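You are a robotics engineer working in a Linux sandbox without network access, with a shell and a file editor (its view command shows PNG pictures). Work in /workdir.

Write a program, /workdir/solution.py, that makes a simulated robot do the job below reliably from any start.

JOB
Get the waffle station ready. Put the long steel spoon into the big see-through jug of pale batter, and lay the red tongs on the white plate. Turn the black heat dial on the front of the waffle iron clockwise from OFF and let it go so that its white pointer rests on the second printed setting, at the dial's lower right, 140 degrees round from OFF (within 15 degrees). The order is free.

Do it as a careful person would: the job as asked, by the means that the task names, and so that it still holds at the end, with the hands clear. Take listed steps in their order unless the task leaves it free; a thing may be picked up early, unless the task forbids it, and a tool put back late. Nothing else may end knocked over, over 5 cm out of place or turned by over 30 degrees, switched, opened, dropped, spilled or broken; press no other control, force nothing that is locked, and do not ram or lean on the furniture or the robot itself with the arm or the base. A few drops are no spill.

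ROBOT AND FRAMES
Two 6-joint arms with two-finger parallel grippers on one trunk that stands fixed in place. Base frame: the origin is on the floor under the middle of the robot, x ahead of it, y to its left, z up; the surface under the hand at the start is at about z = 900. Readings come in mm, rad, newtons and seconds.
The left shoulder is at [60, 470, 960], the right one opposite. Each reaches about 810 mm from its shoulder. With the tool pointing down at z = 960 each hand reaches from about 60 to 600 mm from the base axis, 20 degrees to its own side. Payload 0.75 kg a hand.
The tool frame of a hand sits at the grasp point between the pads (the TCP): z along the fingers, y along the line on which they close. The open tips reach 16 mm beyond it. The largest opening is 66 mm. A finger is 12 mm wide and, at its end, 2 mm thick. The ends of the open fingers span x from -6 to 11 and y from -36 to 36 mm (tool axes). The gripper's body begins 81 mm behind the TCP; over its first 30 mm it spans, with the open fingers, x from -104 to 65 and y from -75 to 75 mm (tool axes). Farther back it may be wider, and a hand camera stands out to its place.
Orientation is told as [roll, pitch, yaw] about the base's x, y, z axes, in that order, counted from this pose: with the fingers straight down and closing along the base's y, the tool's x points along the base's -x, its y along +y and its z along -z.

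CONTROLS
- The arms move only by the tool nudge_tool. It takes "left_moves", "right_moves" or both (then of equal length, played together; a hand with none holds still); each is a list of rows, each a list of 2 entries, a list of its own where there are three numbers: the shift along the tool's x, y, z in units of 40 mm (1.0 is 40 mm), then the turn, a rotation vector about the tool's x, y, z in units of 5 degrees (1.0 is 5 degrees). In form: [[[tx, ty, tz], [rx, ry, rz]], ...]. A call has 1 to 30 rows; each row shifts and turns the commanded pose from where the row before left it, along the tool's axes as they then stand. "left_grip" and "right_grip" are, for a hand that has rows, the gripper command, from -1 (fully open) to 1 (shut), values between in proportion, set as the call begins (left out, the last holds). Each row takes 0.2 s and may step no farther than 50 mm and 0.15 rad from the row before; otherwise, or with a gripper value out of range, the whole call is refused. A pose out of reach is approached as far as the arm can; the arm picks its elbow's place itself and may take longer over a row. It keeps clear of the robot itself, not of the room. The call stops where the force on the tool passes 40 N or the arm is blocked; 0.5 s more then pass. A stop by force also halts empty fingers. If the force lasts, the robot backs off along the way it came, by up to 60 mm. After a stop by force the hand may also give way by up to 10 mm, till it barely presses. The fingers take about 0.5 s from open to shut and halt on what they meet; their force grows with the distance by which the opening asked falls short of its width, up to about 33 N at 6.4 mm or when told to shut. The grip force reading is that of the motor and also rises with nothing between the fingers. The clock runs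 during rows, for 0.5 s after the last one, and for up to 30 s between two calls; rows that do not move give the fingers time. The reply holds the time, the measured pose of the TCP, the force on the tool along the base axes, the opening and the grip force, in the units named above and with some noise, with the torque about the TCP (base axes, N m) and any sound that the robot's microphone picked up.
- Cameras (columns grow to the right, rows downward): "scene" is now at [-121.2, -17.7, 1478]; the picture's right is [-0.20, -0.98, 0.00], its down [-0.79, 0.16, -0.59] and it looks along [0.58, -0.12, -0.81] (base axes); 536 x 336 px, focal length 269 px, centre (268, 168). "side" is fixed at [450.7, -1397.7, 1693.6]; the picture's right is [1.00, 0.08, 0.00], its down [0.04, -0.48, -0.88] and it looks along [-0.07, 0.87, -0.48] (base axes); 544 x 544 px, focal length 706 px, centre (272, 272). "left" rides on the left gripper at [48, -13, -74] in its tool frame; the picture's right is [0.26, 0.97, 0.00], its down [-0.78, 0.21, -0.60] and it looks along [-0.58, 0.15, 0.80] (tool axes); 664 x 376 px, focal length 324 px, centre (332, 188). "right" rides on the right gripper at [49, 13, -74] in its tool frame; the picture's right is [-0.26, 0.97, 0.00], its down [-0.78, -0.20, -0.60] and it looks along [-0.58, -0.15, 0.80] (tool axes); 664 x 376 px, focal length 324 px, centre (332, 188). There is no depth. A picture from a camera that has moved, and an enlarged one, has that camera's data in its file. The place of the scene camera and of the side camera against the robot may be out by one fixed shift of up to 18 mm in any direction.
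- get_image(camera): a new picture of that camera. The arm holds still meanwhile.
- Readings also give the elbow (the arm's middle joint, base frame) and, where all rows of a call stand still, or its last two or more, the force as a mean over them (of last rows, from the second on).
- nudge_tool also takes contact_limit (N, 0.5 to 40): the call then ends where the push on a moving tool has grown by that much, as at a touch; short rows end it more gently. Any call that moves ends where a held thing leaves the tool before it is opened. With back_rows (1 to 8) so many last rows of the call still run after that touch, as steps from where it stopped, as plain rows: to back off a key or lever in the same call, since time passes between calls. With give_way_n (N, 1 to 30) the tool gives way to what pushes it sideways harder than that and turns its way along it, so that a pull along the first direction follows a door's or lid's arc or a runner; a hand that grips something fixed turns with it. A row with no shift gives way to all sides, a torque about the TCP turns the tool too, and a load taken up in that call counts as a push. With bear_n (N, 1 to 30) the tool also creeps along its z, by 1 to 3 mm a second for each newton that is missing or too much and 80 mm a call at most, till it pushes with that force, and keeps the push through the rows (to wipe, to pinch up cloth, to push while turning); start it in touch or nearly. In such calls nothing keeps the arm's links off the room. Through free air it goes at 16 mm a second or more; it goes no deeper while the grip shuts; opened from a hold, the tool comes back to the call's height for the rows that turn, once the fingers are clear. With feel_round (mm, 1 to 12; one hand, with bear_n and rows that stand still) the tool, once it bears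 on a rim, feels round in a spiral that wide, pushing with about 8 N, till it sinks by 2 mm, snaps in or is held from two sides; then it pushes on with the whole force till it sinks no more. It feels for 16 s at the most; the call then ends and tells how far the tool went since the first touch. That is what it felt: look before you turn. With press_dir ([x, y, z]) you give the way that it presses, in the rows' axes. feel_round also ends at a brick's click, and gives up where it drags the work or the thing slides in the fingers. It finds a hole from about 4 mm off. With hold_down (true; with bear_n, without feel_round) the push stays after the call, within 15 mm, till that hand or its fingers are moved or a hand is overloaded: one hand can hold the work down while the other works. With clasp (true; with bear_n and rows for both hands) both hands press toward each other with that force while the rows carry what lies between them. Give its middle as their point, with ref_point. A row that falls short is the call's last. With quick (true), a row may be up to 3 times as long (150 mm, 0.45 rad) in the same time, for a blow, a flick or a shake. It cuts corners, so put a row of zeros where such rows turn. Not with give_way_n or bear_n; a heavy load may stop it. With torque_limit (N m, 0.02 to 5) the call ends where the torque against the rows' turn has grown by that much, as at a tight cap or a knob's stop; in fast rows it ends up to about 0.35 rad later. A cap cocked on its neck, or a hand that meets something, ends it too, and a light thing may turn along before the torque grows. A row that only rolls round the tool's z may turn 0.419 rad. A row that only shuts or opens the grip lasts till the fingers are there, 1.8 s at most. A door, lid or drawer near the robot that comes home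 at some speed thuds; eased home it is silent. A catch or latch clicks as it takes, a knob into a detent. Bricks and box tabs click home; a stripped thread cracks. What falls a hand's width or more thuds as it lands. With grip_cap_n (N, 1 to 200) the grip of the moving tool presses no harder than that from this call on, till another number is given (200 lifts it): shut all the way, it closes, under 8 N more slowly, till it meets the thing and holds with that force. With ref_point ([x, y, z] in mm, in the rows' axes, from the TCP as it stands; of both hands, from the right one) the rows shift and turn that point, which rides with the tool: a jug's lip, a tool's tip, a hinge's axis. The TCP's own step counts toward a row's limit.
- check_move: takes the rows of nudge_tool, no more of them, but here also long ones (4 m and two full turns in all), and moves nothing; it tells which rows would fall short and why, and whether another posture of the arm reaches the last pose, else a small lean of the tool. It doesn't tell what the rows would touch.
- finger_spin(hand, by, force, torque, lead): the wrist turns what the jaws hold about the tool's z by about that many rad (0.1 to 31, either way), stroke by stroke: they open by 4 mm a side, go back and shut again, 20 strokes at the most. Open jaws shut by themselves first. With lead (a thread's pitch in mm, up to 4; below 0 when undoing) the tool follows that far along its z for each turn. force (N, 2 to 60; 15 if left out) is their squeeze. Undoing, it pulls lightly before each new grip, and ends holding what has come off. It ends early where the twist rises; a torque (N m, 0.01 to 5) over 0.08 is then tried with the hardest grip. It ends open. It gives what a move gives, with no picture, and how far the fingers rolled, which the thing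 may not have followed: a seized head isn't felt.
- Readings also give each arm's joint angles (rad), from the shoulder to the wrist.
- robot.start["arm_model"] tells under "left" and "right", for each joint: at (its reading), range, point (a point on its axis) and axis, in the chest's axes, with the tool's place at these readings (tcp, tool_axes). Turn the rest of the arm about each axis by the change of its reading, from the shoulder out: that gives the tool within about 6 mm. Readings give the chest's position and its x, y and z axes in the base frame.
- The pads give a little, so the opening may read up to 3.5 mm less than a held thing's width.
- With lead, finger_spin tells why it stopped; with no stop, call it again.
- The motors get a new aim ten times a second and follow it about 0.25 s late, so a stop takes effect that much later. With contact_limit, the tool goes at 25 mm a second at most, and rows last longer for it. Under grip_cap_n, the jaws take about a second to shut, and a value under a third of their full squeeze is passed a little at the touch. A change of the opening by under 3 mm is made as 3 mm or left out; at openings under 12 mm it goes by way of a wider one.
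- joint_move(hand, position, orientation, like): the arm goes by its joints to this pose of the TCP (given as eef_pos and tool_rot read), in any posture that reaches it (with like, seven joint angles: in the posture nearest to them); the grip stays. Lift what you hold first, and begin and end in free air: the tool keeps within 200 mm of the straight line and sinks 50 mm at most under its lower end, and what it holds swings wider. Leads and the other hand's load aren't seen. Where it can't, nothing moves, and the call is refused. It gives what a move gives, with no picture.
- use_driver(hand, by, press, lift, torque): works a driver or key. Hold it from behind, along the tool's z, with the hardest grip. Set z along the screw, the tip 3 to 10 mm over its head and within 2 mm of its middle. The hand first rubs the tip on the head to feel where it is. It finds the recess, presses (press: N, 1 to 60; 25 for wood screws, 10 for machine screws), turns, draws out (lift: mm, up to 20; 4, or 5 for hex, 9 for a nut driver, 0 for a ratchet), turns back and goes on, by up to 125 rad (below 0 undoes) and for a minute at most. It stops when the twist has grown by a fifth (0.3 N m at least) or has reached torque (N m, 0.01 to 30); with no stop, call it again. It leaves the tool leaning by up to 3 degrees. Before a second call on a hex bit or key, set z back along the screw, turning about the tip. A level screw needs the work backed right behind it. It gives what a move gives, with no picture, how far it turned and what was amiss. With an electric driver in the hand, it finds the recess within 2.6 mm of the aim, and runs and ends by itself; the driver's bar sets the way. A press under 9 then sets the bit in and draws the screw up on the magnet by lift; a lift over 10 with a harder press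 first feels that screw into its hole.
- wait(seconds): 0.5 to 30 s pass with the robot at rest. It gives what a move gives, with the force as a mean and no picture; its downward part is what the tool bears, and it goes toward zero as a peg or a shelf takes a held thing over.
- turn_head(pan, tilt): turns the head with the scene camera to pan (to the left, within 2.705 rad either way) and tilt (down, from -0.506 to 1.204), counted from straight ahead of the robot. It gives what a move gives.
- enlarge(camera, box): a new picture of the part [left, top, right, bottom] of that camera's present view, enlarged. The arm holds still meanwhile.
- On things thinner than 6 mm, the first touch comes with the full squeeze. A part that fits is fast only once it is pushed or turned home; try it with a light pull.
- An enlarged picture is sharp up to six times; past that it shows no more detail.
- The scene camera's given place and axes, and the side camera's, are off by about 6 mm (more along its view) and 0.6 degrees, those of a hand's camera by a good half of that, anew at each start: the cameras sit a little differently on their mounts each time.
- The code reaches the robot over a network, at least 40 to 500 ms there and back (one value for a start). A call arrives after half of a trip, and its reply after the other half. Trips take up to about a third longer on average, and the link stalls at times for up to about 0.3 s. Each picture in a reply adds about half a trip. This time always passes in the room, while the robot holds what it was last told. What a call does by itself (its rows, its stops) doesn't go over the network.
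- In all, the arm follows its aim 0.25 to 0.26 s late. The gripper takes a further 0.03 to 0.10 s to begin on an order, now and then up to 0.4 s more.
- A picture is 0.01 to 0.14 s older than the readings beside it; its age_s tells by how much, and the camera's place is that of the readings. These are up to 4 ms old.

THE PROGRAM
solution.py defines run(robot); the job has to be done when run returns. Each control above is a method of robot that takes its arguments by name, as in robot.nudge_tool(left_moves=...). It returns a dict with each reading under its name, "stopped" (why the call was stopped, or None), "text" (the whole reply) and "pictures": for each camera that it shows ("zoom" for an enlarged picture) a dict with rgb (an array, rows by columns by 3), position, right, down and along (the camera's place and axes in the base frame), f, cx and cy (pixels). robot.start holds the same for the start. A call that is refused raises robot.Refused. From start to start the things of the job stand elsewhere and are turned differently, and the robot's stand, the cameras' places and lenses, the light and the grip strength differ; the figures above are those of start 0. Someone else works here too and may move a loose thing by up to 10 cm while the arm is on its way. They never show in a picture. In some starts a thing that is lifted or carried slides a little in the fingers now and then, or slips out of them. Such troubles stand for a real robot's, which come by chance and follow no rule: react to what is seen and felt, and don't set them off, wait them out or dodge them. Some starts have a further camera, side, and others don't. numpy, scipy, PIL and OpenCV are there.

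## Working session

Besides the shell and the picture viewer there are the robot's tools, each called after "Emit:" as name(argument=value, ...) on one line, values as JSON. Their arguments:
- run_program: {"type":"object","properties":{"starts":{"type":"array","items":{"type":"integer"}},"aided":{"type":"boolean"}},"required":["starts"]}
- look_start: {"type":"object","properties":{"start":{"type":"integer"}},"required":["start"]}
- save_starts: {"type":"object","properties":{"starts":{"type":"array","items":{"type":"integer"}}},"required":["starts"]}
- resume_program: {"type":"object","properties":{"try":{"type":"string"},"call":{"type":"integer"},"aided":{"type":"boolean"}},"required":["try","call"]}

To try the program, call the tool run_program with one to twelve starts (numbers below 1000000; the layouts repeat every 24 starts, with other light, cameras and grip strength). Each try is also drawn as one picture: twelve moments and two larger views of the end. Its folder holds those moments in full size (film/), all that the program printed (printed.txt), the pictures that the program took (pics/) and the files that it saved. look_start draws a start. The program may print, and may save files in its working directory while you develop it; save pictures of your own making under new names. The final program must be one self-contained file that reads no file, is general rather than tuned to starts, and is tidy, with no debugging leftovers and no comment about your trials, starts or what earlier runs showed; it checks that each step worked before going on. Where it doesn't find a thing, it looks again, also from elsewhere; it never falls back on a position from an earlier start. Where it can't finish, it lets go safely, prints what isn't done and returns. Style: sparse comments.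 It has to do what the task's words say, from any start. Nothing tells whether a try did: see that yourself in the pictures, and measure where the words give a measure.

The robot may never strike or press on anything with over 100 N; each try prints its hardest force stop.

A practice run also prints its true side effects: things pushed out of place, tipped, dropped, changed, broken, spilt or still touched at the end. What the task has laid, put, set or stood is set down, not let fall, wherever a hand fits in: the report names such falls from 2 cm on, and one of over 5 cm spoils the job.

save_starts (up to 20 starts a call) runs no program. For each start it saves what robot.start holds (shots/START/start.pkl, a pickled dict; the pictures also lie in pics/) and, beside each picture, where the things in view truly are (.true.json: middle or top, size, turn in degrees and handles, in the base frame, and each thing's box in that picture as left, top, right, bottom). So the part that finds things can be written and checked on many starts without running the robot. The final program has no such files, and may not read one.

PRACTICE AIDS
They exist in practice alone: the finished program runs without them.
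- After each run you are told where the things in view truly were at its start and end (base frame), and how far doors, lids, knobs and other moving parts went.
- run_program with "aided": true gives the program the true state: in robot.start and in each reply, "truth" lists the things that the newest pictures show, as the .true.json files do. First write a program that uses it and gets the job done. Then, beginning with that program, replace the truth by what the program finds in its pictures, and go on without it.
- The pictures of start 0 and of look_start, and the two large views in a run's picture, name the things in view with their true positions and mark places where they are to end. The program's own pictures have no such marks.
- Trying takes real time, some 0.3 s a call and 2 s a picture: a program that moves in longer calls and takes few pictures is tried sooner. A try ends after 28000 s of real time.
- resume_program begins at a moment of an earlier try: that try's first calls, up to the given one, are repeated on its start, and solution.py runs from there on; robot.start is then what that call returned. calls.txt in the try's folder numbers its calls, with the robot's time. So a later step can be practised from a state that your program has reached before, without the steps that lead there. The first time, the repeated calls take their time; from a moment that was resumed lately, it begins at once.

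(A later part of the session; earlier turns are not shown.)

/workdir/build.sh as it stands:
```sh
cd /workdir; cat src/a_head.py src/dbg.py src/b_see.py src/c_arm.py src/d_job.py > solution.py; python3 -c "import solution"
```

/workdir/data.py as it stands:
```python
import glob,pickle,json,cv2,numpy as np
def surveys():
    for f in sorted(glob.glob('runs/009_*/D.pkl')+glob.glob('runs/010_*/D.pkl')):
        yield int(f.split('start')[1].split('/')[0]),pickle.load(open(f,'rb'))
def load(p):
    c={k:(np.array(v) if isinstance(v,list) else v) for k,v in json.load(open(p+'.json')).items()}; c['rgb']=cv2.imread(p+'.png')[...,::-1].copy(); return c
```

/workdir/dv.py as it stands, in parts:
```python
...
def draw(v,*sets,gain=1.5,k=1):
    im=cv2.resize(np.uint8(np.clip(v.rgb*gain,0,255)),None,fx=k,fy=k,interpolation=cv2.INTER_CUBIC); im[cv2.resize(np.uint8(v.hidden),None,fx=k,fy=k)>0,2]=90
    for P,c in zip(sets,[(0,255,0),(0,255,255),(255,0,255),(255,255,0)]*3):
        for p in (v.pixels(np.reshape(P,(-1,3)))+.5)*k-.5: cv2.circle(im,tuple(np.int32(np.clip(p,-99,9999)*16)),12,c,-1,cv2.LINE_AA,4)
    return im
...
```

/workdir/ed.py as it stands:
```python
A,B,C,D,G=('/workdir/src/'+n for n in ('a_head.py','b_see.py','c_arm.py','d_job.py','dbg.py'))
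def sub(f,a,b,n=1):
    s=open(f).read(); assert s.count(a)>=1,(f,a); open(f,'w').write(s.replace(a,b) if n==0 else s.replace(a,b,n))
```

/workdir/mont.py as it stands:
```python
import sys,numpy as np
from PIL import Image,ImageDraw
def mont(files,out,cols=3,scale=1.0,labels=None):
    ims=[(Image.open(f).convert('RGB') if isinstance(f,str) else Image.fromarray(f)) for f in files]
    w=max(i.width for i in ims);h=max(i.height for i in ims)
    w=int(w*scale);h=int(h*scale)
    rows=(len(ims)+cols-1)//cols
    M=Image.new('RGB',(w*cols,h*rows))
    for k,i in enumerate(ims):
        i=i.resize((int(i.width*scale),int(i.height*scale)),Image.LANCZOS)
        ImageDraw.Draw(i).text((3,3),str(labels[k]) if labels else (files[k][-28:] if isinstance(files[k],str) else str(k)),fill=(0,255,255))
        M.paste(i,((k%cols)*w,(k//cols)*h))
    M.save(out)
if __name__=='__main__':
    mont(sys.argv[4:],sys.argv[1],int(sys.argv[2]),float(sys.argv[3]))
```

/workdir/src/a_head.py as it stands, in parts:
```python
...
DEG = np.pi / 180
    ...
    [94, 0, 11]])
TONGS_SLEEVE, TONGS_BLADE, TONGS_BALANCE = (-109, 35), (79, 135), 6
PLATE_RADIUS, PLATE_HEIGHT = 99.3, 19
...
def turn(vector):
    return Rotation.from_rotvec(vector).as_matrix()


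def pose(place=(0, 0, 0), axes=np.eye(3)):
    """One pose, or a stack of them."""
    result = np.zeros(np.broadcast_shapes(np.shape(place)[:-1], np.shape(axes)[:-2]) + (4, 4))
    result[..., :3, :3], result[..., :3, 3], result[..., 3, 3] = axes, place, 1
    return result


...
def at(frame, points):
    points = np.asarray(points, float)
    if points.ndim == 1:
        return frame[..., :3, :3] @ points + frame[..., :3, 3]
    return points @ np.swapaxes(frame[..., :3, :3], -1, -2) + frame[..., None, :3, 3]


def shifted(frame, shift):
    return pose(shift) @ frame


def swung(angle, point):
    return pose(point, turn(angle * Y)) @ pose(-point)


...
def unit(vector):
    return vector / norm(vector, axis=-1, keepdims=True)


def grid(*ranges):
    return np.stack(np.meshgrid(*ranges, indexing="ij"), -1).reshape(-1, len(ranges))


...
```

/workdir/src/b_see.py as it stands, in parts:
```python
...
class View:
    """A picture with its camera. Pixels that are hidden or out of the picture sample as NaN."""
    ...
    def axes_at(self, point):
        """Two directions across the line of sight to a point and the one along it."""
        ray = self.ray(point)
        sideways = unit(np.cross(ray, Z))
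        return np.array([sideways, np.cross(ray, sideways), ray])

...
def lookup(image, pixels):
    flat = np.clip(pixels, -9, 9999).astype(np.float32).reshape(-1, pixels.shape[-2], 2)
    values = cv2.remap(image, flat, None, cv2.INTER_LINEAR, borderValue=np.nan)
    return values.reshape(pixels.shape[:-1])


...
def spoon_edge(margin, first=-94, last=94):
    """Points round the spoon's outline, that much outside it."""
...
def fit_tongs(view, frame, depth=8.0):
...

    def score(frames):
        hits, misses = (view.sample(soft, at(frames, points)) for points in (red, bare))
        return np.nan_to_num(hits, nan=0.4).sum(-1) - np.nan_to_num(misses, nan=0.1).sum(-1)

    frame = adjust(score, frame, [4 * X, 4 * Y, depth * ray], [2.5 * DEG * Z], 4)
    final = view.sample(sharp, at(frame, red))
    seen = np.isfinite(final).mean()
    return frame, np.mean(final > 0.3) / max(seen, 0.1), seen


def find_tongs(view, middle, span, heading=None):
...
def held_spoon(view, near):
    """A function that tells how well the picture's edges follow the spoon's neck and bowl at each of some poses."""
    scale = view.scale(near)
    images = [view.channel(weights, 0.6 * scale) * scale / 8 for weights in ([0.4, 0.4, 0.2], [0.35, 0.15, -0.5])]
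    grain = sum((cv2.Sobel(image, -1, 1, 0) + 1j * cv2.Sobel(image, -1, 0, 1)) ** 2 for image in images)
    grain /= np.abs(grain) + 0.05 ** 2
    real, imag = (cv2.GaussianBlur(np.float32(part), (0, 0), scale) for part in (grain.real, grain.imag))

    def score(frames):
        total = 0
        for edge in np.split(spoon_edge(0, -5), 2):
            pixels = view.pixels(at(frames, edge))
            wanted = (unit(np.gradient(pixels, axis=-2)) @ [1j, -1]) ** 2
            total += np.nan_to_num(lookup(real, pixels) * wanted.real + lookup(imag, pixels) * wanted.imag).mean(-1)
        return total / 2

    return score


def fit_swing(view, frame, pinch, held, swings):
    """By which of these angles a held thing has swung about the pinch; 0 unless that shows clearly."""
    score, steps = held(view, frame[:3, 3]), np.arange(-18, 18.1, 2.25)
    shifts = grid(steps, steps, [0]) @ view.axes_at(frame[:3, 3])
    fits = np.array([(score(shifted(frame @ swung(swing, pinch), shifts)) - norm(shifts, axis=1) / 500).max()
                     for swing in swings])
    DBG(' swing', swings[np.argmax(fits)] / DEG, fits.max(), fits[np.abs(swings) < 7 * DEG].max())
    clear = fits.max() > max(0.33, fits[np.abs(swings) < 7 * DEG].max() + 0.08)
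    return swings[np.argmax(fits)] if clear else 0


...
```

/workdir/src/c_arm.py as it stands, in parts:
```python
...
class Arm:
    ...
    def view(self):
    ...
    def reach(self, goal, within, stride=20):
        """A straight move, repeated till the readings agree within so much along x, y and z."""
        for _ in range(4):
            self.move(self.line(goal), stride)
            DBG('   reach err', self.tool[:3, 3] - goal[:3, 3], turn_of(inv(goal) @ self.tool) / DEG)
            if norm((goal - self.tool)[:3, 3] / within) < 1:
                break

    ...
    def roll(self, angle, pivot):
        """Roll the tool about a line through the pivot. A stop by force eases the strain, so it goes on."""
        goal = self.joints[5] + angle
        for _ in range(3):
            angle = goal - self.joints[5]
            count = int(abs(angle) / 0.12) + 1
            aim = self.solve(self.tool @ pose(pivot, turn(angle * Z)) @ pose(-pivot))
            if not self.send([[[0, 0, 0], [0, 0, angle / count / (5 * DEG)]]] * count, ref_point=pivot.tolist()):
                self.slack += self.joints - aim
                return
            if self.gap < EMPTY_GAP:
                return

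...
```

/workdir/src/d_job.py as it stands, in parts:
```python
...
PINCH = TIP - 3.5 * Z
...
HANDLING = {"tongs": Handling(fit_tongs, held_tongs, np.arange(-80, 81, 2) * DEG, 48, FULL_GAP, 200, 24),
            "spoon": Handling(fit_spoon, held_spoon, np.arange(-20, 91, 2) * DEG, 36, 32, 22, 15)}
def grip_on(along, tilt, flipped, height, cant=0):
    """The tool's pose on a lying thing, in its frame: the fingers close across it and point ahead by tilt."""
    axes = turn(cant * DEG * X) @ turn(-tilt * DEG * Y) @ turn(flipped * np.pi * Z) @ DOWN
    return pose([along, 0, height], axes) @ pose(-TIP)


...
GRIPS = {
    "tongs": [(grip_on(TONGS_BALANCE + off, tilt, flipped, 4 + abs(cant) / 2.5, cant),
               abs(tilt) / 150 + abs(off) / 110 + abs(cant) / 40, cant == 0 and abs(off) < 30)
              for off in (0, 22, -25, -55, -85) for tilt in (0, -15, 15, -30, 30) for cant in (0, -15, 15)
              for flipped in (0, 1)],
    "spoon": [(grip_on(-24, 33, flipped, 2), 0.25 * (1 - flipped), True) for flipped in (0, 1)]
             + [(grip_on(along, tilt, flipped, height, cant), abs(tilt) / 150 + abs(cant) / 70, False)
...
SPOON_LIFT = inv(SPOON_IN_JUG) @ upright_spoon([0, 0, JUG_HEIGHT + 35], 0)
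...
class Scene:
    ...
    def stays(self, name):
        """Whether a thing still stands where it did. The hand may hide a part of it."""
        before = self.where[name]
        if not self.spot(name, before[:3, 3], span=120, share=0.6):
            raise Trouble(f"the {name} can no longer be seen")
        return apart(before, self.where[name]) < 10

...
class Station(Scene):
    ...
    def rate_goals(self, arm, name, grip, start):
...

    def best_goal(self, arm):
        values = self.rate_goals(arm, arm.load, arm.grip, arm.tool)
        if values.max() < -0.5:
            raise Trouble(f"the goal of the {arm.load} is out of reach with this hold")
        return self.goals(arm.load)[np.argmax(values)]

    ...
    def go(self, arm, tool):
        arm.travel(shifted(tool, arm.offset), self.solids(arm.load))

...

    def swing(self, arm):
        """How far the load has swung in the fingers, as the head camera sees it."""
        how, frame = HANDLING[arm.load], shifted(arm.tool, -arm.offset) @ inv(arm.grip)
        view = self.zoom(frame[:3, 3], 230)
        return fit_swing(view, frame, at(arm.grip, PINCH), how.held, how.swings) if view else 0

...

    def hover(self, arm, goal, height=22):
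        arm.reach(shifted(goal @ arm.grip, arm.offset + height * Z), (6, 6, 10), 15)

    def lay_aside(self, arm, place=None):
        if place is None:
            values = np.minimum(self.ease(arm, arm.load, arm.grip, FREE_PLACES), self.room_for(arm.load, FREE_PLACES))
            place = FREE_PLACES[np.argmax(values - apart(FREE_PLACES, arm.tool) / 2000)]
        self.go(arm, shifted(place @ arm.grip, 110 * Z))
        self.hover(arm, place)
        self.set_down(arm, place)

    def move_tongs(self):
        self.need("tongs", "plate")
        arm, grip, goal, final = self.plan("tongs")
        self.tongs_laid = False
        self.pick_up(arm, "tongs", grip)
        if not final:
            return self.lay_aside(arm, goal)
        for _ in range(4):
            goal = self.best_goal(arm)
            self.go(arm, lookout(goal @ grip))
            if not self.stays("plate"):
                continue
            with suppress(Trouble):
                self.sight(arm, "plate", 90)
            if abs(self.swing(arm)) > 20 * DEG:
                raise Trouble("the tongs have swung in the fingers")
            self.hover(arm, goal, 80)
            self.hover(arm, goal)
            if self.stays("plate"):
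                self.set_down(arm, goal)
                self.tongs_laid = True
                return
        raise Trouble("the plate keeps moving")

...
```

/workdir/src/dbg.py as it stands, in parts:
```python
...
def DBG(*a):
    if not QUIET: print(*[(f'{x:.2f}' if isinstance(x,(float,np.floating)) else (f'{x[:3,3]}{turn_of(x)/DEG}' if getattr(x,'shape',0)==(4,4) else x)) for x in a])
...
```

```bash
cd /workdir && cat > t29.py <<'E'
from dv import *
import time
S.QUIET=True
def rolled(a):
    p=np.array([-24,0,8.4]); return pose(p,turn(a*unit(np.array([1,0,.15]))))@pose(-p)
def fs(view,frame,pinch,rolls,swings=np.arange(-20,91,2)*DEG):
    score, steps = held_spoon(view, frame[:3, 3]), np.arange(-18, 18.1, 2.25)
    shifts = grid(steps, steps, [0]) @ view.axes_at(frame[:3, 3])
    fits = np.array([[(score(shifted(frame @ swung(swing, pinch)@rolled(r*DEG), shifts)) - norm(shifts, axis=1) / 500).max() for r in rolls] for swing in swings])
    i,j=np.unravel_index(fits.argmax(),fits.shape)
    far=np.abs(swings-swings[i])>20*DEG
    return f'{swings[i]/DEG:.0f},{rolls[j]}:{fits.max():.2f}/{fits[np.abs(swings)<7*DEG].max():.2f}/{fits[far].max():.2f}'
g=GRIPS['spoon'][1][0]
F=pose([557.6,172.4,988.2],turn(np.array([-84.7,22.7,127.9])*DEG))@SPOON_LIFT
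v=View(load('runs/030_start28/pics/117_zoom'))
for rolls in ([0],[90],[-90],[70],[-70]): print(fs(v,F,at(g,PINCH),rolls))
from PIL import Image
Image.fromarray(draw(v,at(F,spoon_edge(0)),at(F@rolled(90*DEG),spoon_edge(0)),gain=2,k=2)).save('/tmp/a.png')
for p in sorted(glob.glob('runs/0[2-9]*/held*.pkl'))+sorted(glob.glob('runs/019*/held*.pkl')):
    c,F,J,g=pickle.load(open(p,'rb')); v=View(c)
    print(p[5:17],fs(v,F,at(g,PINCH),[0]),fs(v,F,at(g,PINCH),[90,-90]))
E
python3 t29.py
```

```text
50,0:0.34/0.28/0.33
36,90:0.34/0.22/0.23
36,-90:0.46/0.24/0.24
38,70:0.35/0.27/0.32
36,-70:0.33/0.20/0.22
023_start1/h 14,0:0.45/0.34/0.28 14,90:0.46/0.33/0.23
023_start16/ 4,0:0.45/0.45/0.27 6,90:0.46/0.46/0.23
023_start17/ -6,0:0.44/0.44/0.27 0,90:0.42/0.42/0.33
028_start27/ 0,0:0.37/0.37/0.26 0,90:0.39/0.39/0.26
028_start28/ 0,0:0.43/0.43/0.23 4,90:0.48/0.48/0.26
028_start30/ 0,0:0.48/0.48/0.21 0,90:0.42/0.42/0.22
028_start33/ 4,0:0.46/0.46/0.27 4,90:0.61/0.61/0.31
028_start35/ 0,0:0.47/0.47/0.25 4,90:0.39/0.39/0.22
028_start36/ 0,0:0.54/0.54/0.24 0,90:0.55/0.55/0.30
028_start39/ 2,0:0.52/0.52/0.30 0,90:0.51/0.51/0.28
019_start14/ 2,0:0.43/0.43/0.23 2,90:0.41/0.41/0.19
019_start17/ -6,0:0.43/0.43/0.24 0,90:0.42/0.42/0.20
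019_start19/ -4,0:0.50/0.50/0.21 -2,90:0.45/0.45/0.20
019_start5/h 4,0:0.46/0.46/0.23 0,90:0.38/0.38/0.22
019_start7/h -2,0:0.47/0.47/0.30 -4,90:0.34/0.34/0.27
```

View /tmp/a.png

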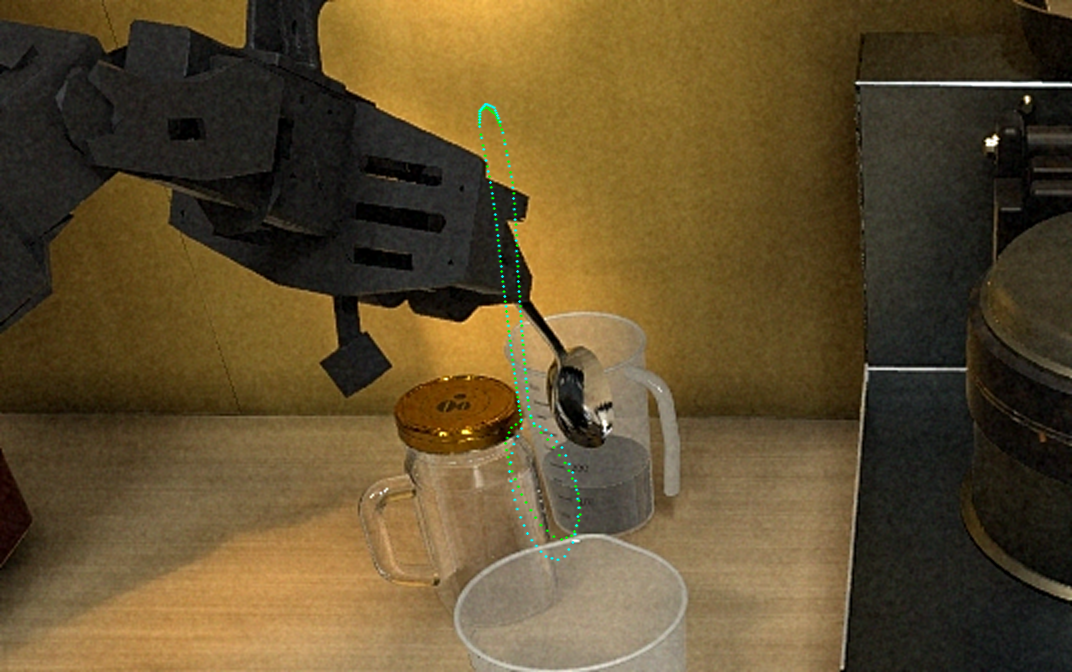

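```bash
cd /workdir && cat > e1.py <<'E'
from ed import *
sub(B,'''    def score(frames):
        total = 0
        for edge in np.split(spoon_edge(0, -5), 2):
            pixels = view.pixels(at(frames, edge))
            wanted = (unit(np.gradient(pixels, axis=-2)) @ [1j, -1]) ** 2
            total += np.nan_to_num(lookup(real, pixels) * wanted.real + lookup(imag, pixels) * wanted.imag).mean(-1)
        return total / 2

    return score
''','''    edges = np.array(np.split(spoon_edge(0, -5), 2))
    rolls = [swung(roll * DEG, SPOON_HOLD, SPOON_SHAFT) for roll in (0, -90, 90)]  # it may turn flat to the pads

    def score(frames):
        pixels = view.pixels(at(frames[:, None], edges))
        wanted = (unit(np.gradient(pixels, axis=-2)) @ [1j, -1]) ** 2
        return np.nan_to_num(lookup(real, pixels) * wanted.real + lookup(imag, pixels) * wanted.imag).mean((1, 2))

    return lambda frames: np.max([score(frames @ roll) for roll in rolls], 0)
''')
sub(B,'''(grain.real, grain.imag))

    edges''','''(grain.real, grain.imag))
    edges''')
sub(B,'''def fit_swing(view, frame, pinch, held, swings):
    """By which of these angles a held thing has swung about the pinch; 0 unless that shows clearly."""''','''def fit_swing(view, frame, pinch, held, swings, assumed):
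    """By which of these angles a held thing has swung about the pinch; as assumed unless another shows clearly."""''')
sub(B,'''    DBG(' swing', swings[np.argmax(fits)] / DEG, fits.max(), fits[np.abs(swings) < 7 * DEG].max())
    clear = fits.max() > max(0.33, fits[np.abs(swings) < 7 * DEG].max() + 0.08)
    return swings[np.argmax(fits)] if clear else 0''','''    DBG(' swing', swings[np.argmax(fits)] / DEG, fits.max(), fits[np.abs(swings - assumed) < 7 * DEG].max())
    clear = fits.max() > max(0.36, fits[np.abs(swings - assumed) < 7 * DEG].max() + 0.08)
    return swings[np.argmax(fits)] if clear else assumed''')
sub(A,'''def swung(angle, point):
    return pose(point, turn(angle * Y)) @ pose(-point)''','''def swung(angle, point, axis=Y):
    return pose(point, turn(angle * axis)) @ pose(-point)''')
sub(A,'''TONGS_SLEEVE, TONGS_BLADE,''','''SPOON_HOLD, SPOON_SHAFT = np.array([-24, 0, 8.4]), np.array([0.989, 0, 0.148])
TONGS_SLEEVE, TONGS_BLADE,''')
sub(D,"grip_on(-24, 33,","grip_on(SPOON_HOLD[0], 33,")
sub(D,'''    def best_goal(self, arm):
        values = self.rate_goals(arm, arm.load, arm.grip, arm.tool)''','''    def best_goal(self, arm, grip):
        values = self.rate_goals(arm, arm.load, grip, arm.tool)''')
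sub(D,"def swing(self, arm):","def swing(self, arm, assumed=0):")
sub(D,"how.held, how.swings) if view else 0","how.held, how.swings, assumed) if view else assumed")
sub(D,'''            goal = self.best_goal(arm)
            self.go(arm, lookout''','''            goal = self.best_goal(arm, grip)
            self.go(arm, lookout''')
sub(D,'''        for _ in range(4):
            goal = self.best_goal(arm)
            over = goal @ SPOON_LIFT @ grip
            self.go(arm, over)
            arm.reach(shifted(over, arm.offset), 4)
            swing = self.swing(arm)
            arm.grip = grip = swung(-swing, at(grip, PINCH)) @ grip
            if swing or not self.stays("jug"):
                continue
            try:
                self.hover(arm, goal)
''','''        swing = 0
        for _ in range(4):
            grip = arm.grip @ swung(-swing, PINCH, arm.grip[1, :3])
            goal = self.best_goal(arm, grip)
            over = goal @ SPOON_LIFT @ grip
            self.go(arm, over)
            arm.reach(shifted(over, arm.offset), 4)
            assumed, swing = swing, self.swing(arm, swing)
            if swing != assumed or not self.stays("jug"):
                continue
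            try:
                self.hover(arm, goal @ grip)
''')
sub(D,"grip = arm.grip @ swung(-swing, PINCH, arm.grip[1, :3])","grip = swung(-swing, at(arm.grip, PINCH)) @ arm.grip")
sub(D,'''    def hover(self, arm, goal, height=22):
        arm.reach(shifted(goal @ arm.grip, arm.offset''','''    def hover(self, arm, tool, height=22):
        arm.reach(shifted(tool, arm.offset''')
sub(D,"self.hover(arm, place)","self.hover(arm, place @ arm.grip)")
sub(D,'''self.hover(arm, goal, 80)
            self.hover(arm, goal)''','''self.hover(arm, goal @ grip, 80)
            self.hover(arm, goal @ grip)''')
sub(C,"self.tool @ pose(pivot, turn(angle * Z)) @ pose(-pivot)","self.tool @ swung(angle, pivot, Z)")
E
python3 e1.py && bash build.sh && cat > t30.py <<'E'
from dv import *
import time
g=GRIPS['spoon'][1][0]
F=pose([557.6,172.4,988.2],turn(np.array([-84.7,22.7,127.9])*DEG))@SPOON_LIFT
v=View(load('runs/030_start28/pics/117_zoom'))
t=time.time();print(fit_swing(v,F,at(g,PINCH),held_spoon,HANDLING['spoon'].swings,0)/DEG,time.time()-t)
for p in sorted(glob.glob('runs/0[2-9]*/held*.pkl'))+sorted(glob.glob('runs/019*/held*.pkl')):
    c,F,J,g=pickle.load(open(p,'rb')); v=View(c)
    fit_swing(v,F,at(g,PINCH),held_spoon,HANDLING['spoon'].swings,0)
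E
python3 t30.py; cat t12.py
```

```text
 swing 36.00 0.46 0.28
36.0 0.3748502731323242
 swing 14.00 0.46 0.34
 swing 6.00 0.46 0.46
 swing -6.00 0.44 0.44
 swing 0.00 0.39 0.39
 swing 4.00 0.48 0.48
 swing 0.00 0.48 0.48
 swing 4.00 0.61 0.61
 swing 0.00 0.47 0.47
 swing 0.00 0.55 0.55
 swing 2.00 0.52 0.52
 swing 2.00 0.43 0.43
 swing -6.00 0.43 0.43
 swing -4.00 0.50 0.50
 swing 4.00 0.46 0.46
 swing -2.00 0.47 0.47
import time,sys,pickle
import solution as S
from solution import *
from data import surveys
class R: start=pickle.load(open('shots/0/start.pkl','rb'))
st=Station(R); S.ONLY=list(TASKS)
for i,D in surveys():
    T=D['truth']; L=lambda n: lying(*T[n]['centre'][:2],T[n]['yaw']*DEG)
    st.where={'dial':pose(T['waffle heat dial']['pivot']),'plate':pose(L('side plate')[:3,3]),'jug':pose(at(L('batter jug'),[-16,0,0])),'tongs':L('tongs')@pose([0,-16,0]),'spoon':L('spoon')}
    st.seen=set(st.where); st.pointer=0
    log=[]; S.DBG=lambda *a: log.append(f'{a[2][0]} g{a[3]} {a[4]:.2f}' if 'plan' in a[0] else f'[{a[1]:.2f} {a[2][0]} y{a[3]} p{a[4]} {a[5][1]-a[5][0]:.0f}]')
    first=st.undone()[0]; st.plan_stroke(st.arms)
    a=st.plan('tongs'); st.where['tongs']=a[2]
    st.plan_stroke(st.arms)
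    b=st.plan('spoon')
    print(i%24,st.where['dial'][:2,3].round(),first[0],*log)
```

Emit:
run_program(starts=[29,31,34,37,38,40,41,42,43,44,45,47])

```text
start 29: the program ran to its end; ended at 170 s after 106 calls; force stops 0; side effects: none; picture: runs/031_start29/film.png
truly, at the start (base frame, mm): spoon middle [333.0, 164.0, 909.0], turned -179.0 degrees; batter jug middle [517.0, 303.0, 973.0], turned -163.0 degrees; tongs middle [339.0, -90.0, 915.0], turned -61.0 degrees; side plate middle [445.0, -447.0, 910.0], turned -4.0 degrees; waffle heat dial middle [532.0, 31.0, 964.0], turned to 0.0 degrees (shut 0.0, open 210.0); blender speed dial middle [650.0, 721.0, 1066.0], turned to 0.0 degrees (shut 0.0, open 120.0)
truly, at the end (base frame, mm): spoon middle [553.0, 296.0, 992.0], turned 154.0 degrees; batter jug middle [518.0, 303.0, 973.0], turned -163.0 degrees; tongs middle [478.0, -470.0, 932.0], turned -114.0 degrees; side plate middle [445.0, -447.0, 910.0], turned -4.0 degrees; waffle heat dial middle [532.0, 31.0, 964.0], turned to 134.4 degrees (shut 0.0, open 210.0)
truly, parts that move: waffle heat dial turns from 0 (shut) to 210 (open) degrees: 0 at the start, 0 to 139.8 on the way, 134.4 at the end; blender speed dial turns from 0 (shut) to 120 (open) degrees: 0 at the start, 0 to 0 on the way, 0 at the end; top counter unit drawer slides from 0 (shut) to 475 (open) mm: 0 at the start, 0 to 0 on the way, 0 at the end; waffle iron lid turns from 0 (shut) to 86 (open) degrees: -0 at the start, -0 to -0 on the way, -0 at the end; second counter unit drawer slides from 0 (shut) to 475 (open) mm: 0 at the start, 0 to 0 on the way, 0 at the end
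                                                                                                                                                                                                                                                                                                                                                                                                                                                                                                                                                                                                                                                                                                                                                                                                                                                                                                                                                                                                                                                                                                                                                                                                                                                                                                                                                                                                                                                                                                                                                                                                                                                                                                                                                                                                                                                                                                                                                                                                                                                                                                                                                                                                                                                                                                                                                                                                                                                                                                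                                                                                                  .

start 31: the program ran to its end; ended at 202 s after 122 calls; force stops 0; side effects: none; picture: runs/031_start31/film.png
truly, at the start (base frame, mm): spoon middle [305.0, 378.0, 909.0], turned 71.0 degrees; batter jug middle [583.0, 437.0, 973.0], turned -43.0 degrees; tongs middle [386.0, 177.0, 915.0], turned -12.0 degrees; side plate middle [384.0, -67.0, 910.0], turned -157.0 degrees; waffle heat dial middle [532.0, 31.0, 964.0], turned to 0.0 degrees (shut 0.0, open 210.0)
truly, at the end (base frame, mm): spoon middle [586.0, 430.0, 990.0], turned -178.0 degrees; batter jug middle [584.0, 436.0, 973.0], turned -43.0 degrees; tongs middle [401.0, -77.0, 933.0], turned -66.0 degrees; side plate middle [384.0, -68.0, 910.0], turned -158.0 degrees; waffle heat dial middle [532.0, 31.0, 964.0], turned to 142.0 degrees (shut 0.0, open 210.0)
truly, parts that move: waffle heat dial turns from 0 (shut) to 210 (open) degrees: 0 at the start, 0 to 142 on the way, 142 at the end; top counter unit drawer slides from 0 (shut) to 475 (open) mm: 0 at the start, 0 to 0 on the way, 0 at the end; waffle iron lid turns from 0 (shut) to 86 (open) degrees: -0 at the start, -0 to -0 on the way, -0 at the end; second counter unit drawer slides from 0 (shut) to 475 (open) mm: 0 at the start, 0 to 0 on the way, 0 at the end; blender speed dial turns from 0 (shut) to 120 (open) degrees: 0 at the start, 0 to 0 on the way, 0 at the end; frothing disc turns from 0 (shut) to 360 (open) degrees: 0 at the start, 0 to 0 on the way, 0 at the end; pulse key slides from 0 (shut) to 2 (open) mm: -0 at the start, -0 to -0 on the way, -0 at the end; blender hood turns from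 0 (shut) to 98 (open) degrees: -0 at the start, -0 to -0 on the way, -0 at the end
                                                                                                                                                                                                                                                                                                                                                                                                                                                                                                                                                                                                                                                                                                                                                                                                                                                                                                                                                                                                                                                                                                                                                                                                                                                                                                                                                                                                                                                                                                                                                                                                                                                                                                                                                                                                                                                                                                                                                                                                                                                                                                                                                                                                                                                                                                                                                                                                            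                                                                                                                                                                                      .

start 34: the program ran to its end; ended at 213 s after 107 calls; force stops 0; side effects: none; picture: runs/031_start34/film.png
truly, at the start (base frame, mm): spoon middle [288.0, 410.0, 909.0], turned -167.0 degrees; batter jug middle [578.0, 279.0, 973.0], turned 162.0 degrees; tongs middle [335.0, -34.0, 915.0], turned 172.0 degrees; side plate middle [333.0, -311.0, 910.0], turned -179.0 degrees; waffle heat dial middle [532.0, 31.0, 964.0], turned to 0.0 degrees (shut 0.0, open 210.0); blender speed dial middle [650.0, 721.0, 1066.0], turned to 0.0 degrees (shut 0.0, open 120.0)
truly, at the end (base frame, mm): spoon middle [614.0, 272.0, 991.0], turned 177.0 degrees; batter jug middle [579.0, 279.0, 973.0], turned 162.0 degrees; tongs middle [323.0, -337.0, 932.0], turned 136.0 degrees; side plate middle [333.0, -311.0, 910.0], turned -179.0 degrees; waffle heat dial middle [532.0, 31.0, 964.0], turned to 137.0 degrees (shut 0.0, open 210.0)
truly, parts that move: waffle heat dial turns from 0 (shut) to 210 (open) degrees: 0 at the start, 0 to 140.6 on the way, 137 at the end; blender speed dial turns from 0 (shut) to 120 (open) degrees: 0 at the start, 0 to 0 on the way, 0 at the end; top counter unit drawer slides from 0 (shut) to 475 (open) mm: 0 at the start, 0 to 0 on the way, 0 at the end; second counter unit drawer slides from 0 (shut) to 475 (open) mm: 0 at the start, 0 to 0 on the way, 0 at the end; waffle iron lid turns from 0 (shut) to 86 (open) degrees: -0 at the start, -0 to -0 on the way, -0 at the end; right counter cupboard door turns from 0 (shut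) to 108 (open) degrees: 0 at the start, 0 to 0 on the way, 0 at the end
                                                                                                                                                                                                                                                                                                                                                                                                                                                                                                                                                                                                                                                                                                                                                                                                                                                                                                                                                                                                                                                                                                                                                                                                                                                                                                                                                                                                                                                                                                                                                                                                                                                                                                                                                                                                                                                                                                                                                                                                                                                                                                                                                                                                                                                                                                                                                                                                                       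                                                                                                                                                                           .

start 37: the program ran to its end; ended at 191 s after 107 calls; force stops 0; side effects: none; picture: runs/031_start37/film.png
truly, at the start (base frame, mm): spoon middle [326.0, 206.0, 909.0], turned 46.0 degrees; batter jug middle [554.0, 292.0, 973.0], turned -28.0 degrees; tongs middle [335.0, -37.0, 915.0], turned 25.0 degrees; side plate middle [341.0, -320.0, 910.0], turned -67.0 degrees; waffle heat dial middle [532.0, 31.0, 964.0], turned to 0.0 degrees (shut 0.0, open 210.0)
truly, at the end (base frame, mm): spoon middle [564.0, 294.0, 992.0], turned 172.0 degrees; batter jug middle [555.0, 292.0, 973.0], turned -28.0 degrees; tongs middle [322.0, -304.0, 932.0], turned 55.0 degrees; side plate middle [341.0, -320.0, 910.0], turned -67.0 degrees; waffle heat dial middle [532.0, 31.0, 964.0], turned to 139.5 degrees (shut 0.0, open 210.0); blender speed dial middle [650.0, 721.0, 1066.0], turned to 0.0 degrees (shut 0.0, open 120.0)
truly, parts that move: waffle heat dial turns from 0 (shut) to 210 (open) degrees: 0 at the start, 0 to 139.5 on the way, 139.5 at the end; top counter unit drawer slides from 0 (shut) to 475 (open) mm: 0 at the start, 0 to 0 on the way, 0 at the end; second counter unit drawer slides from 0 (shut) to 475 (open) mm: 0 at the start, 0 to 0 on the way, 0 at the end; waffle iron lid turns from 0 (shut) to 86 (open) degrees: -0 at the start, -0 to -0 on the way, -0 at the end; blender speed dial turns from 0 (shut) to 120 (open) degrees: 0 at the start, 0 to 0 on the way, 0 at the end
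                                                                                                                                                                                                                                                                                                                                                                                                                                                                                                                                                                                                                                                                                                                                                                                                                                                                                                                                                                                                                                                                                                                                                                                                                                                                                                                                                                                                                                                                                                                                                                                                                                                                                                                                                                                                                                                                                                                                                                                                                                                                                                                                                                                                                                                                                                                                                                                                                                                                                                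                                                                                                  .

start 38: the program ran to its end; ended at 292 s after 168 calls; force stops 0; side effects: none; picture: runs/031_start38/film.png
truly, at the start (base frame, mm): spoon middle [347.0, 174.0, 909.0], turned 160.0 degrees; batter jug middle [537.0, 153.0, 973.0], turned -79.0 degrees; tongs middle [367.0, -154.0, 915.0], turned 141.0 degrees; side plate middle [360.0, -507.0, 910.0], turned -151.0 degrees; waffle heat dial middle [532.0, -19.0, 964.0], turned to 0.0 degrees (shut 0.0, open 210.0)
truly, at the end (base frame, mm): spoon middle [556.0, 155.0, 993.0], turned 147.0 degrees; batter jug middle [537.0, 153.0, 973.0], turned -79.0 degrees; tongs middle [345.0, -497.0, 932.0], turned 94.0 degrees; side plate middle [360.0, -507.0, 910.0], turned -151.0 degrees; waffle heat dial middle [532.0, -19.0, 964.0], turned to 140.3 degrees (shut 0.0, open 210.0); blender speed dial middle [650.0, 671.0, 1066.0], turned to 0.0 degrees (shut 0.0, open 120.0)
truly, parts that move: waffle heat dial turns from 0 (shut) to 210 (open) degrees: 0 at the start, 0 to 140.3 on the way, 140.3 at the end; blender speed dial turns from 0 (shut) to 120 (open) degrees: 0 at the start, 0 to 0 on the way, 0 at the end; top counter unit drawer slides from 0 (shut) to 475 (open) mm: 0 at the start, 0 to 0 on the way, 0 at the end; waffle iron lid turns from 0 (shut) to 86 (open) degrees: -0 at the start, -0 to -0 on the way, -0 at the end; second counter unit drawer slides from 0 (shut) to 475 (open) mm: 0 at the start, 0 to 0 on the way, 0 at the end; third counter unit drawer slides from 0 (shut) to 475 (open) mm: 0 at the start, 0 to 0 on the way, 0 at the end; pulse key slides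 from 0 (shut) to 2 (open) mm: -0 at the start, -0 to -0 on the way, -0 at the end; right counter cupboard door turns from 0 (shut) to 108 (open) degrees: 0 at the start, 0 to 0 on the way, 0 at the end
                                                                                                                                                                                                                                                                                                                                                                                                                                                                                                                                                                                                                                                                                                                                                                                                                                                                                                                                                                                                                                                                                                                                                                                                                                                                                                                                                                                                                                                                                                                                                                                                                                                                                                                                                                                                                                                                                                                                                                                                                                                                                                                                                                                                                                                                                     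                                                                                                                                                                                                                                                                                                             .

start 40: the program ran to its end; ended at 185 s after 114 calls; force stops 0; side effects: none; picture: runs/031_start40/film.png
truly, at the start (base frame, mm): spoon middle [312.0, 287.0, 909.0], turned 141.0 degrees; batter jug middle [590.0, 151.0, 973.0], turned -179.0 degrees; tongs middle [373.0, -85.0, 915.0], turned -179.0 degrees; side plate middle [345.0, -408.0, 910.0], turned -148.0 degrees; waffle heat dial middle [532.0, -19.0, 964.0], turned to 0.0 degrees (shut 0.0, open 210.0); blender speed dial middle [650.0, 671.0, 1066.0], turned to 0.0 degrees (shut 0.0, open 120.0)
truly, at the end (base frame, mm): spoon middle [622.0, 146.0, 989.0], turned 156.0 degrees; batter jug middle [590.0, 151.0, 973.0], turned -179.0 degrees; tongs middle [335.0, -418.0, 932.0], turned 146.0 degrees; side plate middle [345.0, -408.0, 910.0], turned -148.0 degrees; waffle heat dial middle [532.0, -19.0, 964.0], turned to 141.2 degrees (shut 0.0, open 210.0); blender speed dial middle [650.0, 671.0, 1066.0], turned to 0.0 degrees (shut 0.0, open 120.0)
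truly, parts that move: waffle heat dial turns from 0 (shut) to 210 (open) degrees: 0 at the start, 0 to 141.2 on the way, 141.2 at the end; blender speed dial turns from 0 (shut) to 120 (open) degrees: 0 at the start, 0 to 0 on the way, 0 at the end; top counter unit drawer slides from 0 (shut) to 475 (open) mm: 0 at the start, 0 to 0 on the way, 0 at the end; waffle iron lid turns from 0 (shut) to 86 (open) degrees: -0 at the start, -0 to -0 on the way, -0 at the end; second counter unit drawer slides from 0 (shut) to 475 (open) mm: 0 at the start, 0 to 0 on the way, 0 at the end; pulse key slides from 0 (shut) to 2 (open) mm: -0 at the start, -0 to -0 on the way, -0 at the end; right counter cupboard door turns from 0 (shut) to 108 (open) degrees: 0 at the start, 0 to 0 on the way, 0 at the end
                                                                                                                                                                                                                                                                                                                                                                                                                                                                                                                                                                                                                                                                                                                                                                                                                                                                                                                                                                                                                                                                                                                                                                                                                                                                                                                                                                                                                                                                                                                                                                                                                                                       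                                                                                                                                                                                                                                                                                                                                                                                                                                                                                                                                                                                                                                                                                                                                                                                                                                                                                                                                           .

start 41: the program ran to its end; ended at 268 s after 156 calls; force stops 0; side effects: none; picture: runs/031_start41/film.png
truly, at the start (base frame, mm): spoon middle [339.0, 196.0, 909.0], turned -4.0 degrees; batter jug middle [570.0, 252.0, 973.0], turned -129.0 degrees; tongs middle [342.0, 2.0, 915.0], turned -172.0 degrees; side plate middle [348.0, -241.0, 910.0], turned 11.0 degrees; waffle heat dial middle [532.0, -69.0, 964.0], turned to 0.0 degrees (shut 0.0, open 210.0); blender speed dial middle [650.0, 621.0, 1066.0], turned to 0.0 degrees (shut 0.0, open 120.0)
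truly, at the end (base frame, mm): spoon middle [597.0, 250.0, 991.0], turned 155.0 degrees; batter jug middle [570.0, 252.0, 973.0], turned -130.0 degrees; tongs middle [331.0, -232.0, 932.0], turned 76.0 degrees; side plate middle [348.0, -241.0, 910.0], turned 12.0 degrees; waffle heat dial middle [532.0, -69.0, 964.0], turned to 138.5 degrees (shut 0.0, open 210.0); blender speed dial middle [650.0, 621.0, 1066.0], turned to 0.0 degrees (shut 0.0, open 120.0)
truly, parts that move: waffle heat dial turns from 0 (shut) to 210 (open) degrees: 0 at the start, 0 to 138.5 on the way, 138.5 at the end; blender speed dial turns from 0 (shut) to 120 (open) degrees: 0 at the start, 0 to 0 on the way, 0 at the end; top counter unit drawer slides from 0 (shut) to 475 (open) mm: 0 at the start, 0 to 0 on the way, 0 at the end; second counter unit drawer slides from 0 (shut) to 475 (open) mm: 0 at the start, 0 to 0 on the way, 0 at the end; waffle iron lid turns from 0 (shut) to 86 (open) degrees: -0 at the start, -0 to -0 on the way, -0 at the end; frothing disc turns from 0 (shut) to 360 (open) degrees: 0 at the start, 0 to 0 on the way, 0 at the end; blender hood turns from 0 (shut) to 98 (open) degrees: -0 at the start, -0 to -0 on the way, -0 at the end; right counter cupboard door turns from 0 (shut) to 108 (open) degrees: 0 at the start, 0 to 0 on the way, 0 at the end
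                                                                                                                                                                                                                                                                                                                                                                                                                                                                                                                                                                                                                                                                                                                                                                                                                                                                                                                                                                                                                                                                                                                                                                                                                                                                                                                                                                                                                                                                                                                                                                                                                                                                                                                                                                                                                                                                                                                                                                                                                                                                                                                                                                                                                                                                                                                                                                                                                                                                                                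                                                                                                  .

start 42: the program ran to its end; ended at 194 s after 105 calls; force stops 0; side effects: none; picture: runs/031_start42/film.png
truly, at the start (base frame, mm): spoon middle [278.0, 355.0, 909.0], turned 65.0 degrees; batter jug middle [595.0, 214.0, 973.0], turned -62.0 degrees; tongs middle [365.0, -39.0, 915.0], turned -80.0 degrees; side plate middle [388.0, -325.0, 910.0], turned 149.0 degrees; waffle heat dial middle [532.0, 31.0, 964.0], turned to 0.0 degrees (shut 0.0, open 210.0); blender speed dial middle [650.0, 721.0, 1066.0], turned to 0.0 degrees (shut 0.0, open 120.0)
truly, at the end (base frame, mm): spoon middle [603.0, 213.0, 991.0], turned 149.0 degrees; batter jug middle [595.0, 213.0, 973.0], turned -62.0 degrees; tongs middle [401.0, -333.0, 932.0], turned -118.0 degrees; side plate middle [388.0, -325.0, 910.0], turned 149.0 degrees; waffle heat dial middle [532.0, 31.0, 964.0], turned to 137.1 degrees (shut 0.0, open 210.0); blender speed dial middle [650.0, 721.0, 1066.0], turned to 0.0 degrees (shut 0.0, open 120.0)
truly, parts that move: waffle heat dial turns from 0 (shut) to 210 (open) degrees: 0 at the start, 0 to 139.3 on the way, 137.1 at the end; blender speed dial turns from 0 (shut) to 120 (open) degrees: 0 at the start, 0 to 0 on the way, 0 at the end; top counter unit drawer slides from 0 (shut) to 475 (open) mm: 0 at the start, 0 to 0 on the way, 0 at the end; waffle iron lid turns from 0 (shut) to 86 (open) degrees: -0 at the start, -0 to -0 on the way, -0 at the end; second counter unit drawer slides from 0 (shut) to 475 (open) mm: 0 at the start, 0 to 0 on the way, 0 at the end; right counter cupboard door turns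 from 0 (shut) to 108 (open) degrees: 0 at the start, 0 to 0 on the way, 0 at the end
                                                                                                                                                                                                                                                                                                                                                                                                                                                                                                                                                                                                                                                                                                                                                                                                                                                                                                                                                                                                                                                                                                                                                                                                                                                                                                                                                                                                                                                                                                                                                                                                                                                                                                                                                                                                                                                                                                                                                                                                                                                                                                                                                                                                                                                                                                                                                                                                          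                                                                                                                                                                                        .

start 43: the program ran to its end; ended at 287 s after 162 calls; force stops 0; side effects: none; picture: runs/031_start43/film.png
truly, at the start (base frame, mm): spoon middle [337.0, 185.0, 909.0], turned 89.0 degrees; batter jug middle [577.0, 313.0, 973.0], turned 50.0 degrees; tongs middle [431.0, -113.0, 915.0], turned -82.0 degrees; side plate middle [313.0, -396.0, 910.0], turned 164.0 degrees; waffle heat dial middle [532.0, -69.0, 964.0], turned to 0.0 degrees (shut 0.0, open 210.0); blender speed dial middle [650.0, 621.0, 1066.0], turned to 0.0 degrees (shut 0.0, open 120.0); pulse key middle [655.0, 691.0, 1059.0], slid to -0.0 (shut 0.0, open 2.0)
truly, at the end (base frame, mm): spoon middle [577.0, 284.0, 990.0], turned 150.0 degrees; batter jug middle [573.0, 310.0, 973.0], turned 50.0 degrees; tongs middle [335.0, -397.0, 932.0], turned -121.0 degrees; side plate middle [313.0, -396.0, 910.0], turned 164.0 degrees; waffle heat dial middle [532.0, -69.0, 964.0], turned to 139.1 degrees (shut 0.0, open 210.0); blender speed dial middle [650.0, 621.0, 1066.0], turned to 0.0 degrees (shut 0.0, open 120.0)
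truly, parts that move: waffle heat dial turns from 0 (shut) to 210 (open) degrees: 0 at the start, 0 to 139.1 on the way, 139.1 at the end; blender speed dial turns from 0 (shut) to 120 (open) degrees: 0 at the start, 0 to 0 on the way, 0 at the end; pulse key slides from 0 (shut) to 2 (open) mm: -0 at the start, -0 to -0 on the way, -0 at the end; top counter unit drawer slides from 0 (shut) to 475 (open) mm: 0 at the start, 0 to 0 on the way, 0 at the end; waffle iron lid turns from 0 (shut) to 86 (open) degrees: -0 at the start, -0 to -0 on the way, -0 at the end; second counter unit drawer slides from 0 (shut) to 475 (open) mm: 0 at the start, 0 to 0 on the way, 0 at the end; frothing disc turns from 0 (shut) to 360 (open) degrees: 0 at the start, 0 to 0 on the way, 0 at the end; blender hood turns from 0 (shut) to 98 (open) degrees: -0 at the start, -0 to -0 on the way, -0 at the end
                                                                                                                                                                                                                                                                                                                                                                                                                                                                                                                                                                                                                                                                                                                                                                                                                                                                                                                                                                                                                                                                                                                                                                                                                                                                                                                                                                                                                                                                                                                                                         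                                                                                                                                                                                                                                                                                                                                                                                                                                                                                                                                                                                                                                                                                                                                                                                                                                                                                                                                                                                                                                         .

start 44: the program ran to its end; ended at 202 s after 116 calls; force stops 0; side effects: none; picture: runs/031_start44/film.png
truly, at the start (base frame, mm): spoon middle [364.0, 158.0, 909.0], turned 10.0 degrees; batter jug middle [591.0, 248.0, 973.0], turned 3.0 degrees; tongs middle [371.0, -116.0, 915.0], turned 29.0 degrees; side plate middle [327.0, -358.0, 910.0], turned 6.0 degrees; waffle heat dial middle [532.0, 31.0, 964.0], turned to 0.0 degrees (shut 0.0, open 210.0)
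truly, at the end (base frame, mm): spoon middle [591.0, 231.0, 991.0], turned 157.0 degrees; batter jug middle [592.0, 247.0, 973.0], turned 3.0 degrees; tongs middle [331.0, -337.0, 932.0], turned -60.0 degrees; side plate middle [327.0, -358.0, 910.0], turned 6.0 degrees; waffle heat dial middle [532.0, 31.0, 964.0], turned to 136.2 degrees (shut 0.0, open 210.0)
truly, parts that move: waffle heat dial turns from 0 (shut) to 210 (open) degrees: 0 at the start, 0 to 139.9 on the way, 136.2 at the end; top counter unit drawer slides from 0 (shut) to 475 (open) mm: 0 at the start, 0 to 0 on the way, 0 at the end; second counter unit drawer slides from 0 (shut) to 475 (open) mm: 0 at the start, 0 to 0 on the way, 0 at the end; waffle iron lid turns from 0 (shut) to 86 (open) degrees: -0 at the start, -0 to -0 on the way, -0 at the end; blender speed dial turns from 0 (shut) to 120 (open) degrees: 0 at the start, 0 to 0 on the way, 0 at the end
                                                                                                                                                                                                                                                                                                                                                                                                                                                                                                                                                                                                                                                                                                                                                                                                                                                                                                                                                                                                                                                                                                                                                                                                                                                                                                                                                                                                                                                                                                  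                                                                                                                                                                                                                                                                                                                                                                                                                                                                                                                                                                                                                                                                                                                                                                                                                                                                                                                                                                                                                                                                                                .

start 45: the program ran to its end; ended at 321 s after 173 calls; force stops 0; side effects: none; picture: runs/031_start45/film.png
truly, at the start (base frame, mm): spoon middle [347.0, 205.0, 909.0], turned 4.0 degrees; batter jug middle [571.0, 325.0, 973.0], turned 6.0 degrees; tongs middle [390.0, -94.0, 915.0], turned 0.0 degrees; side plate middle [409.0, -321.0, 910.0], turned -83.0 degrees; waffle heat dial middle [582.0, -19.0, 964.0], turned to 0.0 degrees (shut 0.0, open 210.0)
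truly, at the end (base frame, mm): spoon middle [576.0, 307.0, 991.0], turned 150.0 degrees; batter jug middle [575.0, 322.0, 973.0], turned 6.0 degrees; tongs middle [413.0, -324.0, 932.0], turned -119.0 degrees; side plate middle [409.0, -321.0, 910.0], turned -83.0 degrees; waffle heat dial middle [582.0, -19.0, 964.0], turned to 137.2 degrees (shut 0.0, open 210.0)
truly, parts that move: waffle heat dial turns from 0 (shut) to 210 (open) degrees: 0 at the start, 0 to 137.2 on the way, 137.2 at the end; top counter unit drawer slides from 0 (shut) to 475 (open) mm: 0 at the start, 0 to 0 on the way, 0 at the end; second counter unit drawer slides from 0 (shut) to 475 (open) mm: 0 at the start, 0 to 0 on the way, 0 at the end; waffle iron lid turns from 0 (shut) to 86 (open) degrees: -0 at the start, -0 to -0 on the way, -0 at the end; third counter unit drawer slides from 0 (shut) to 475 (open) mm: 0 at the start, 0 to 0 on the way, 0 at the end; blender speed dial turns from 0 (shut) to 120 (open) degrees: 0 at the start, 0 to 0 on the way, 0 at the end; right counter cupboard door turns from 0 (shut) to 108 (open) degrees: 0 at the start, 0 to 0 on the way, 0 at the end
                                                                                                                                                                                                                                                                                                                                                                                                                                                                                                                                                                                                                                                                                                                                                                                                                                                                                                                                                                                                                                                                                                                                                                                                                                                    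                                                                                                                                                                                                                                                                                                                                                                                                                                                                                                                                                                                                                                                                                                                                                                                                                                                                                                                                                                                                                                                                                                                                                                                                                                                                                                                                              .

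start 47: the program ran to its end; ended at 199 s after 119 calls; force stops 1, the hardest at 40 N; side effects: none; picture: runs/031_start47/film.png
truly, at the start (base frame, mm): spoon middle [291.0, 256.0, 909.0], turned -132.0 degrees; batter jug middle [527.0, 473.0, 973.0], turned 28.0 degrees; tongs middle [375.0, 25.0, 915.0], turned -144.0 degrees; side plate middle [358.0, -249.0, 910.0], turned -113.0 degrees; waffle heat dial middle [532.0, -19.0, 964.0], turned to 0.0 degrees (shut 0.0, open 210.0); blender speed dial middle [650.0, 671.0, 1066.0], turned to 0.0 degrees (shut 0.0, open 120.0)
truly, at the end (base frame, mm): spoon middle [532.0, 453.0, 991.0], turned 175.0 degrees; batter jug middle [527.0, 469.0, 973.0], turned 28.0 degrees; tongs middle [356.0, -255.0, 932.0], turned -144.0 degrees; side plate middle [358.0, -249.0, 910.0], turned -113.0 degrees; waffle heat dial middle [532.0, -19.0, 964.0], turned to 138.7 degrees (shut 0.0, open 210.0); blender speed dial middle [650.0, 671.0, 1066.0], turned to 0.0 degrees (shut 0.0, open 120.0)
truly, parts that move: waffle heat dial turns from 0 (shut) to 210 (open) degrees: 0 at the start, 0 to 138.7 on the way, 138.7 at the end; blender speed dial turns from 0 (shut) to 120 (open) degrees: 0 at the start, 0 to 0 on the way, 0 at the end; top counter unit drawer slides from 0 (shut) to 475 (open) mm: 0 at the start, 0 to 0 on the way, 0 at the end; second counter unit drawer slides from 0 (shut) to 475 (open) mm: 0 at the start, 0 to 0 on the way, 0 at the end; waffle iron lid turns from 0 (shut) to 86 (open) degrees: -0 at the start, -0 to -0 on the way, -0 at the end; frothing disc turns from 0 (shut) to 360 (open) degrees: 0 at the start, 0 to 0 on the way, 0 at the end; blender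 hood turns from 0 (shut) to 98 (open) degrees: -0 at the start, -0 to -0 on the way, -0 at the end; right counter cupboard door turns from 0 (shut) to 108 (open) degrees: 0 at the start, 0 to 0 on the way, 0 at the end
                                                                                                                                                                                                                                                                                                                                                                                                                                                                                                                                                                                                                                                                                                                                                                                                                                                                                                                                                                                                                                                                                                                                                                                                                                                                                                                                                                                                                                                                                                                                                                                                                                                                                                                                                                                                                                                                                                                                                                                                                                                                                                                                                                                                                                                                    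                                                                                                                                                                                                                                                                                                                              .
```

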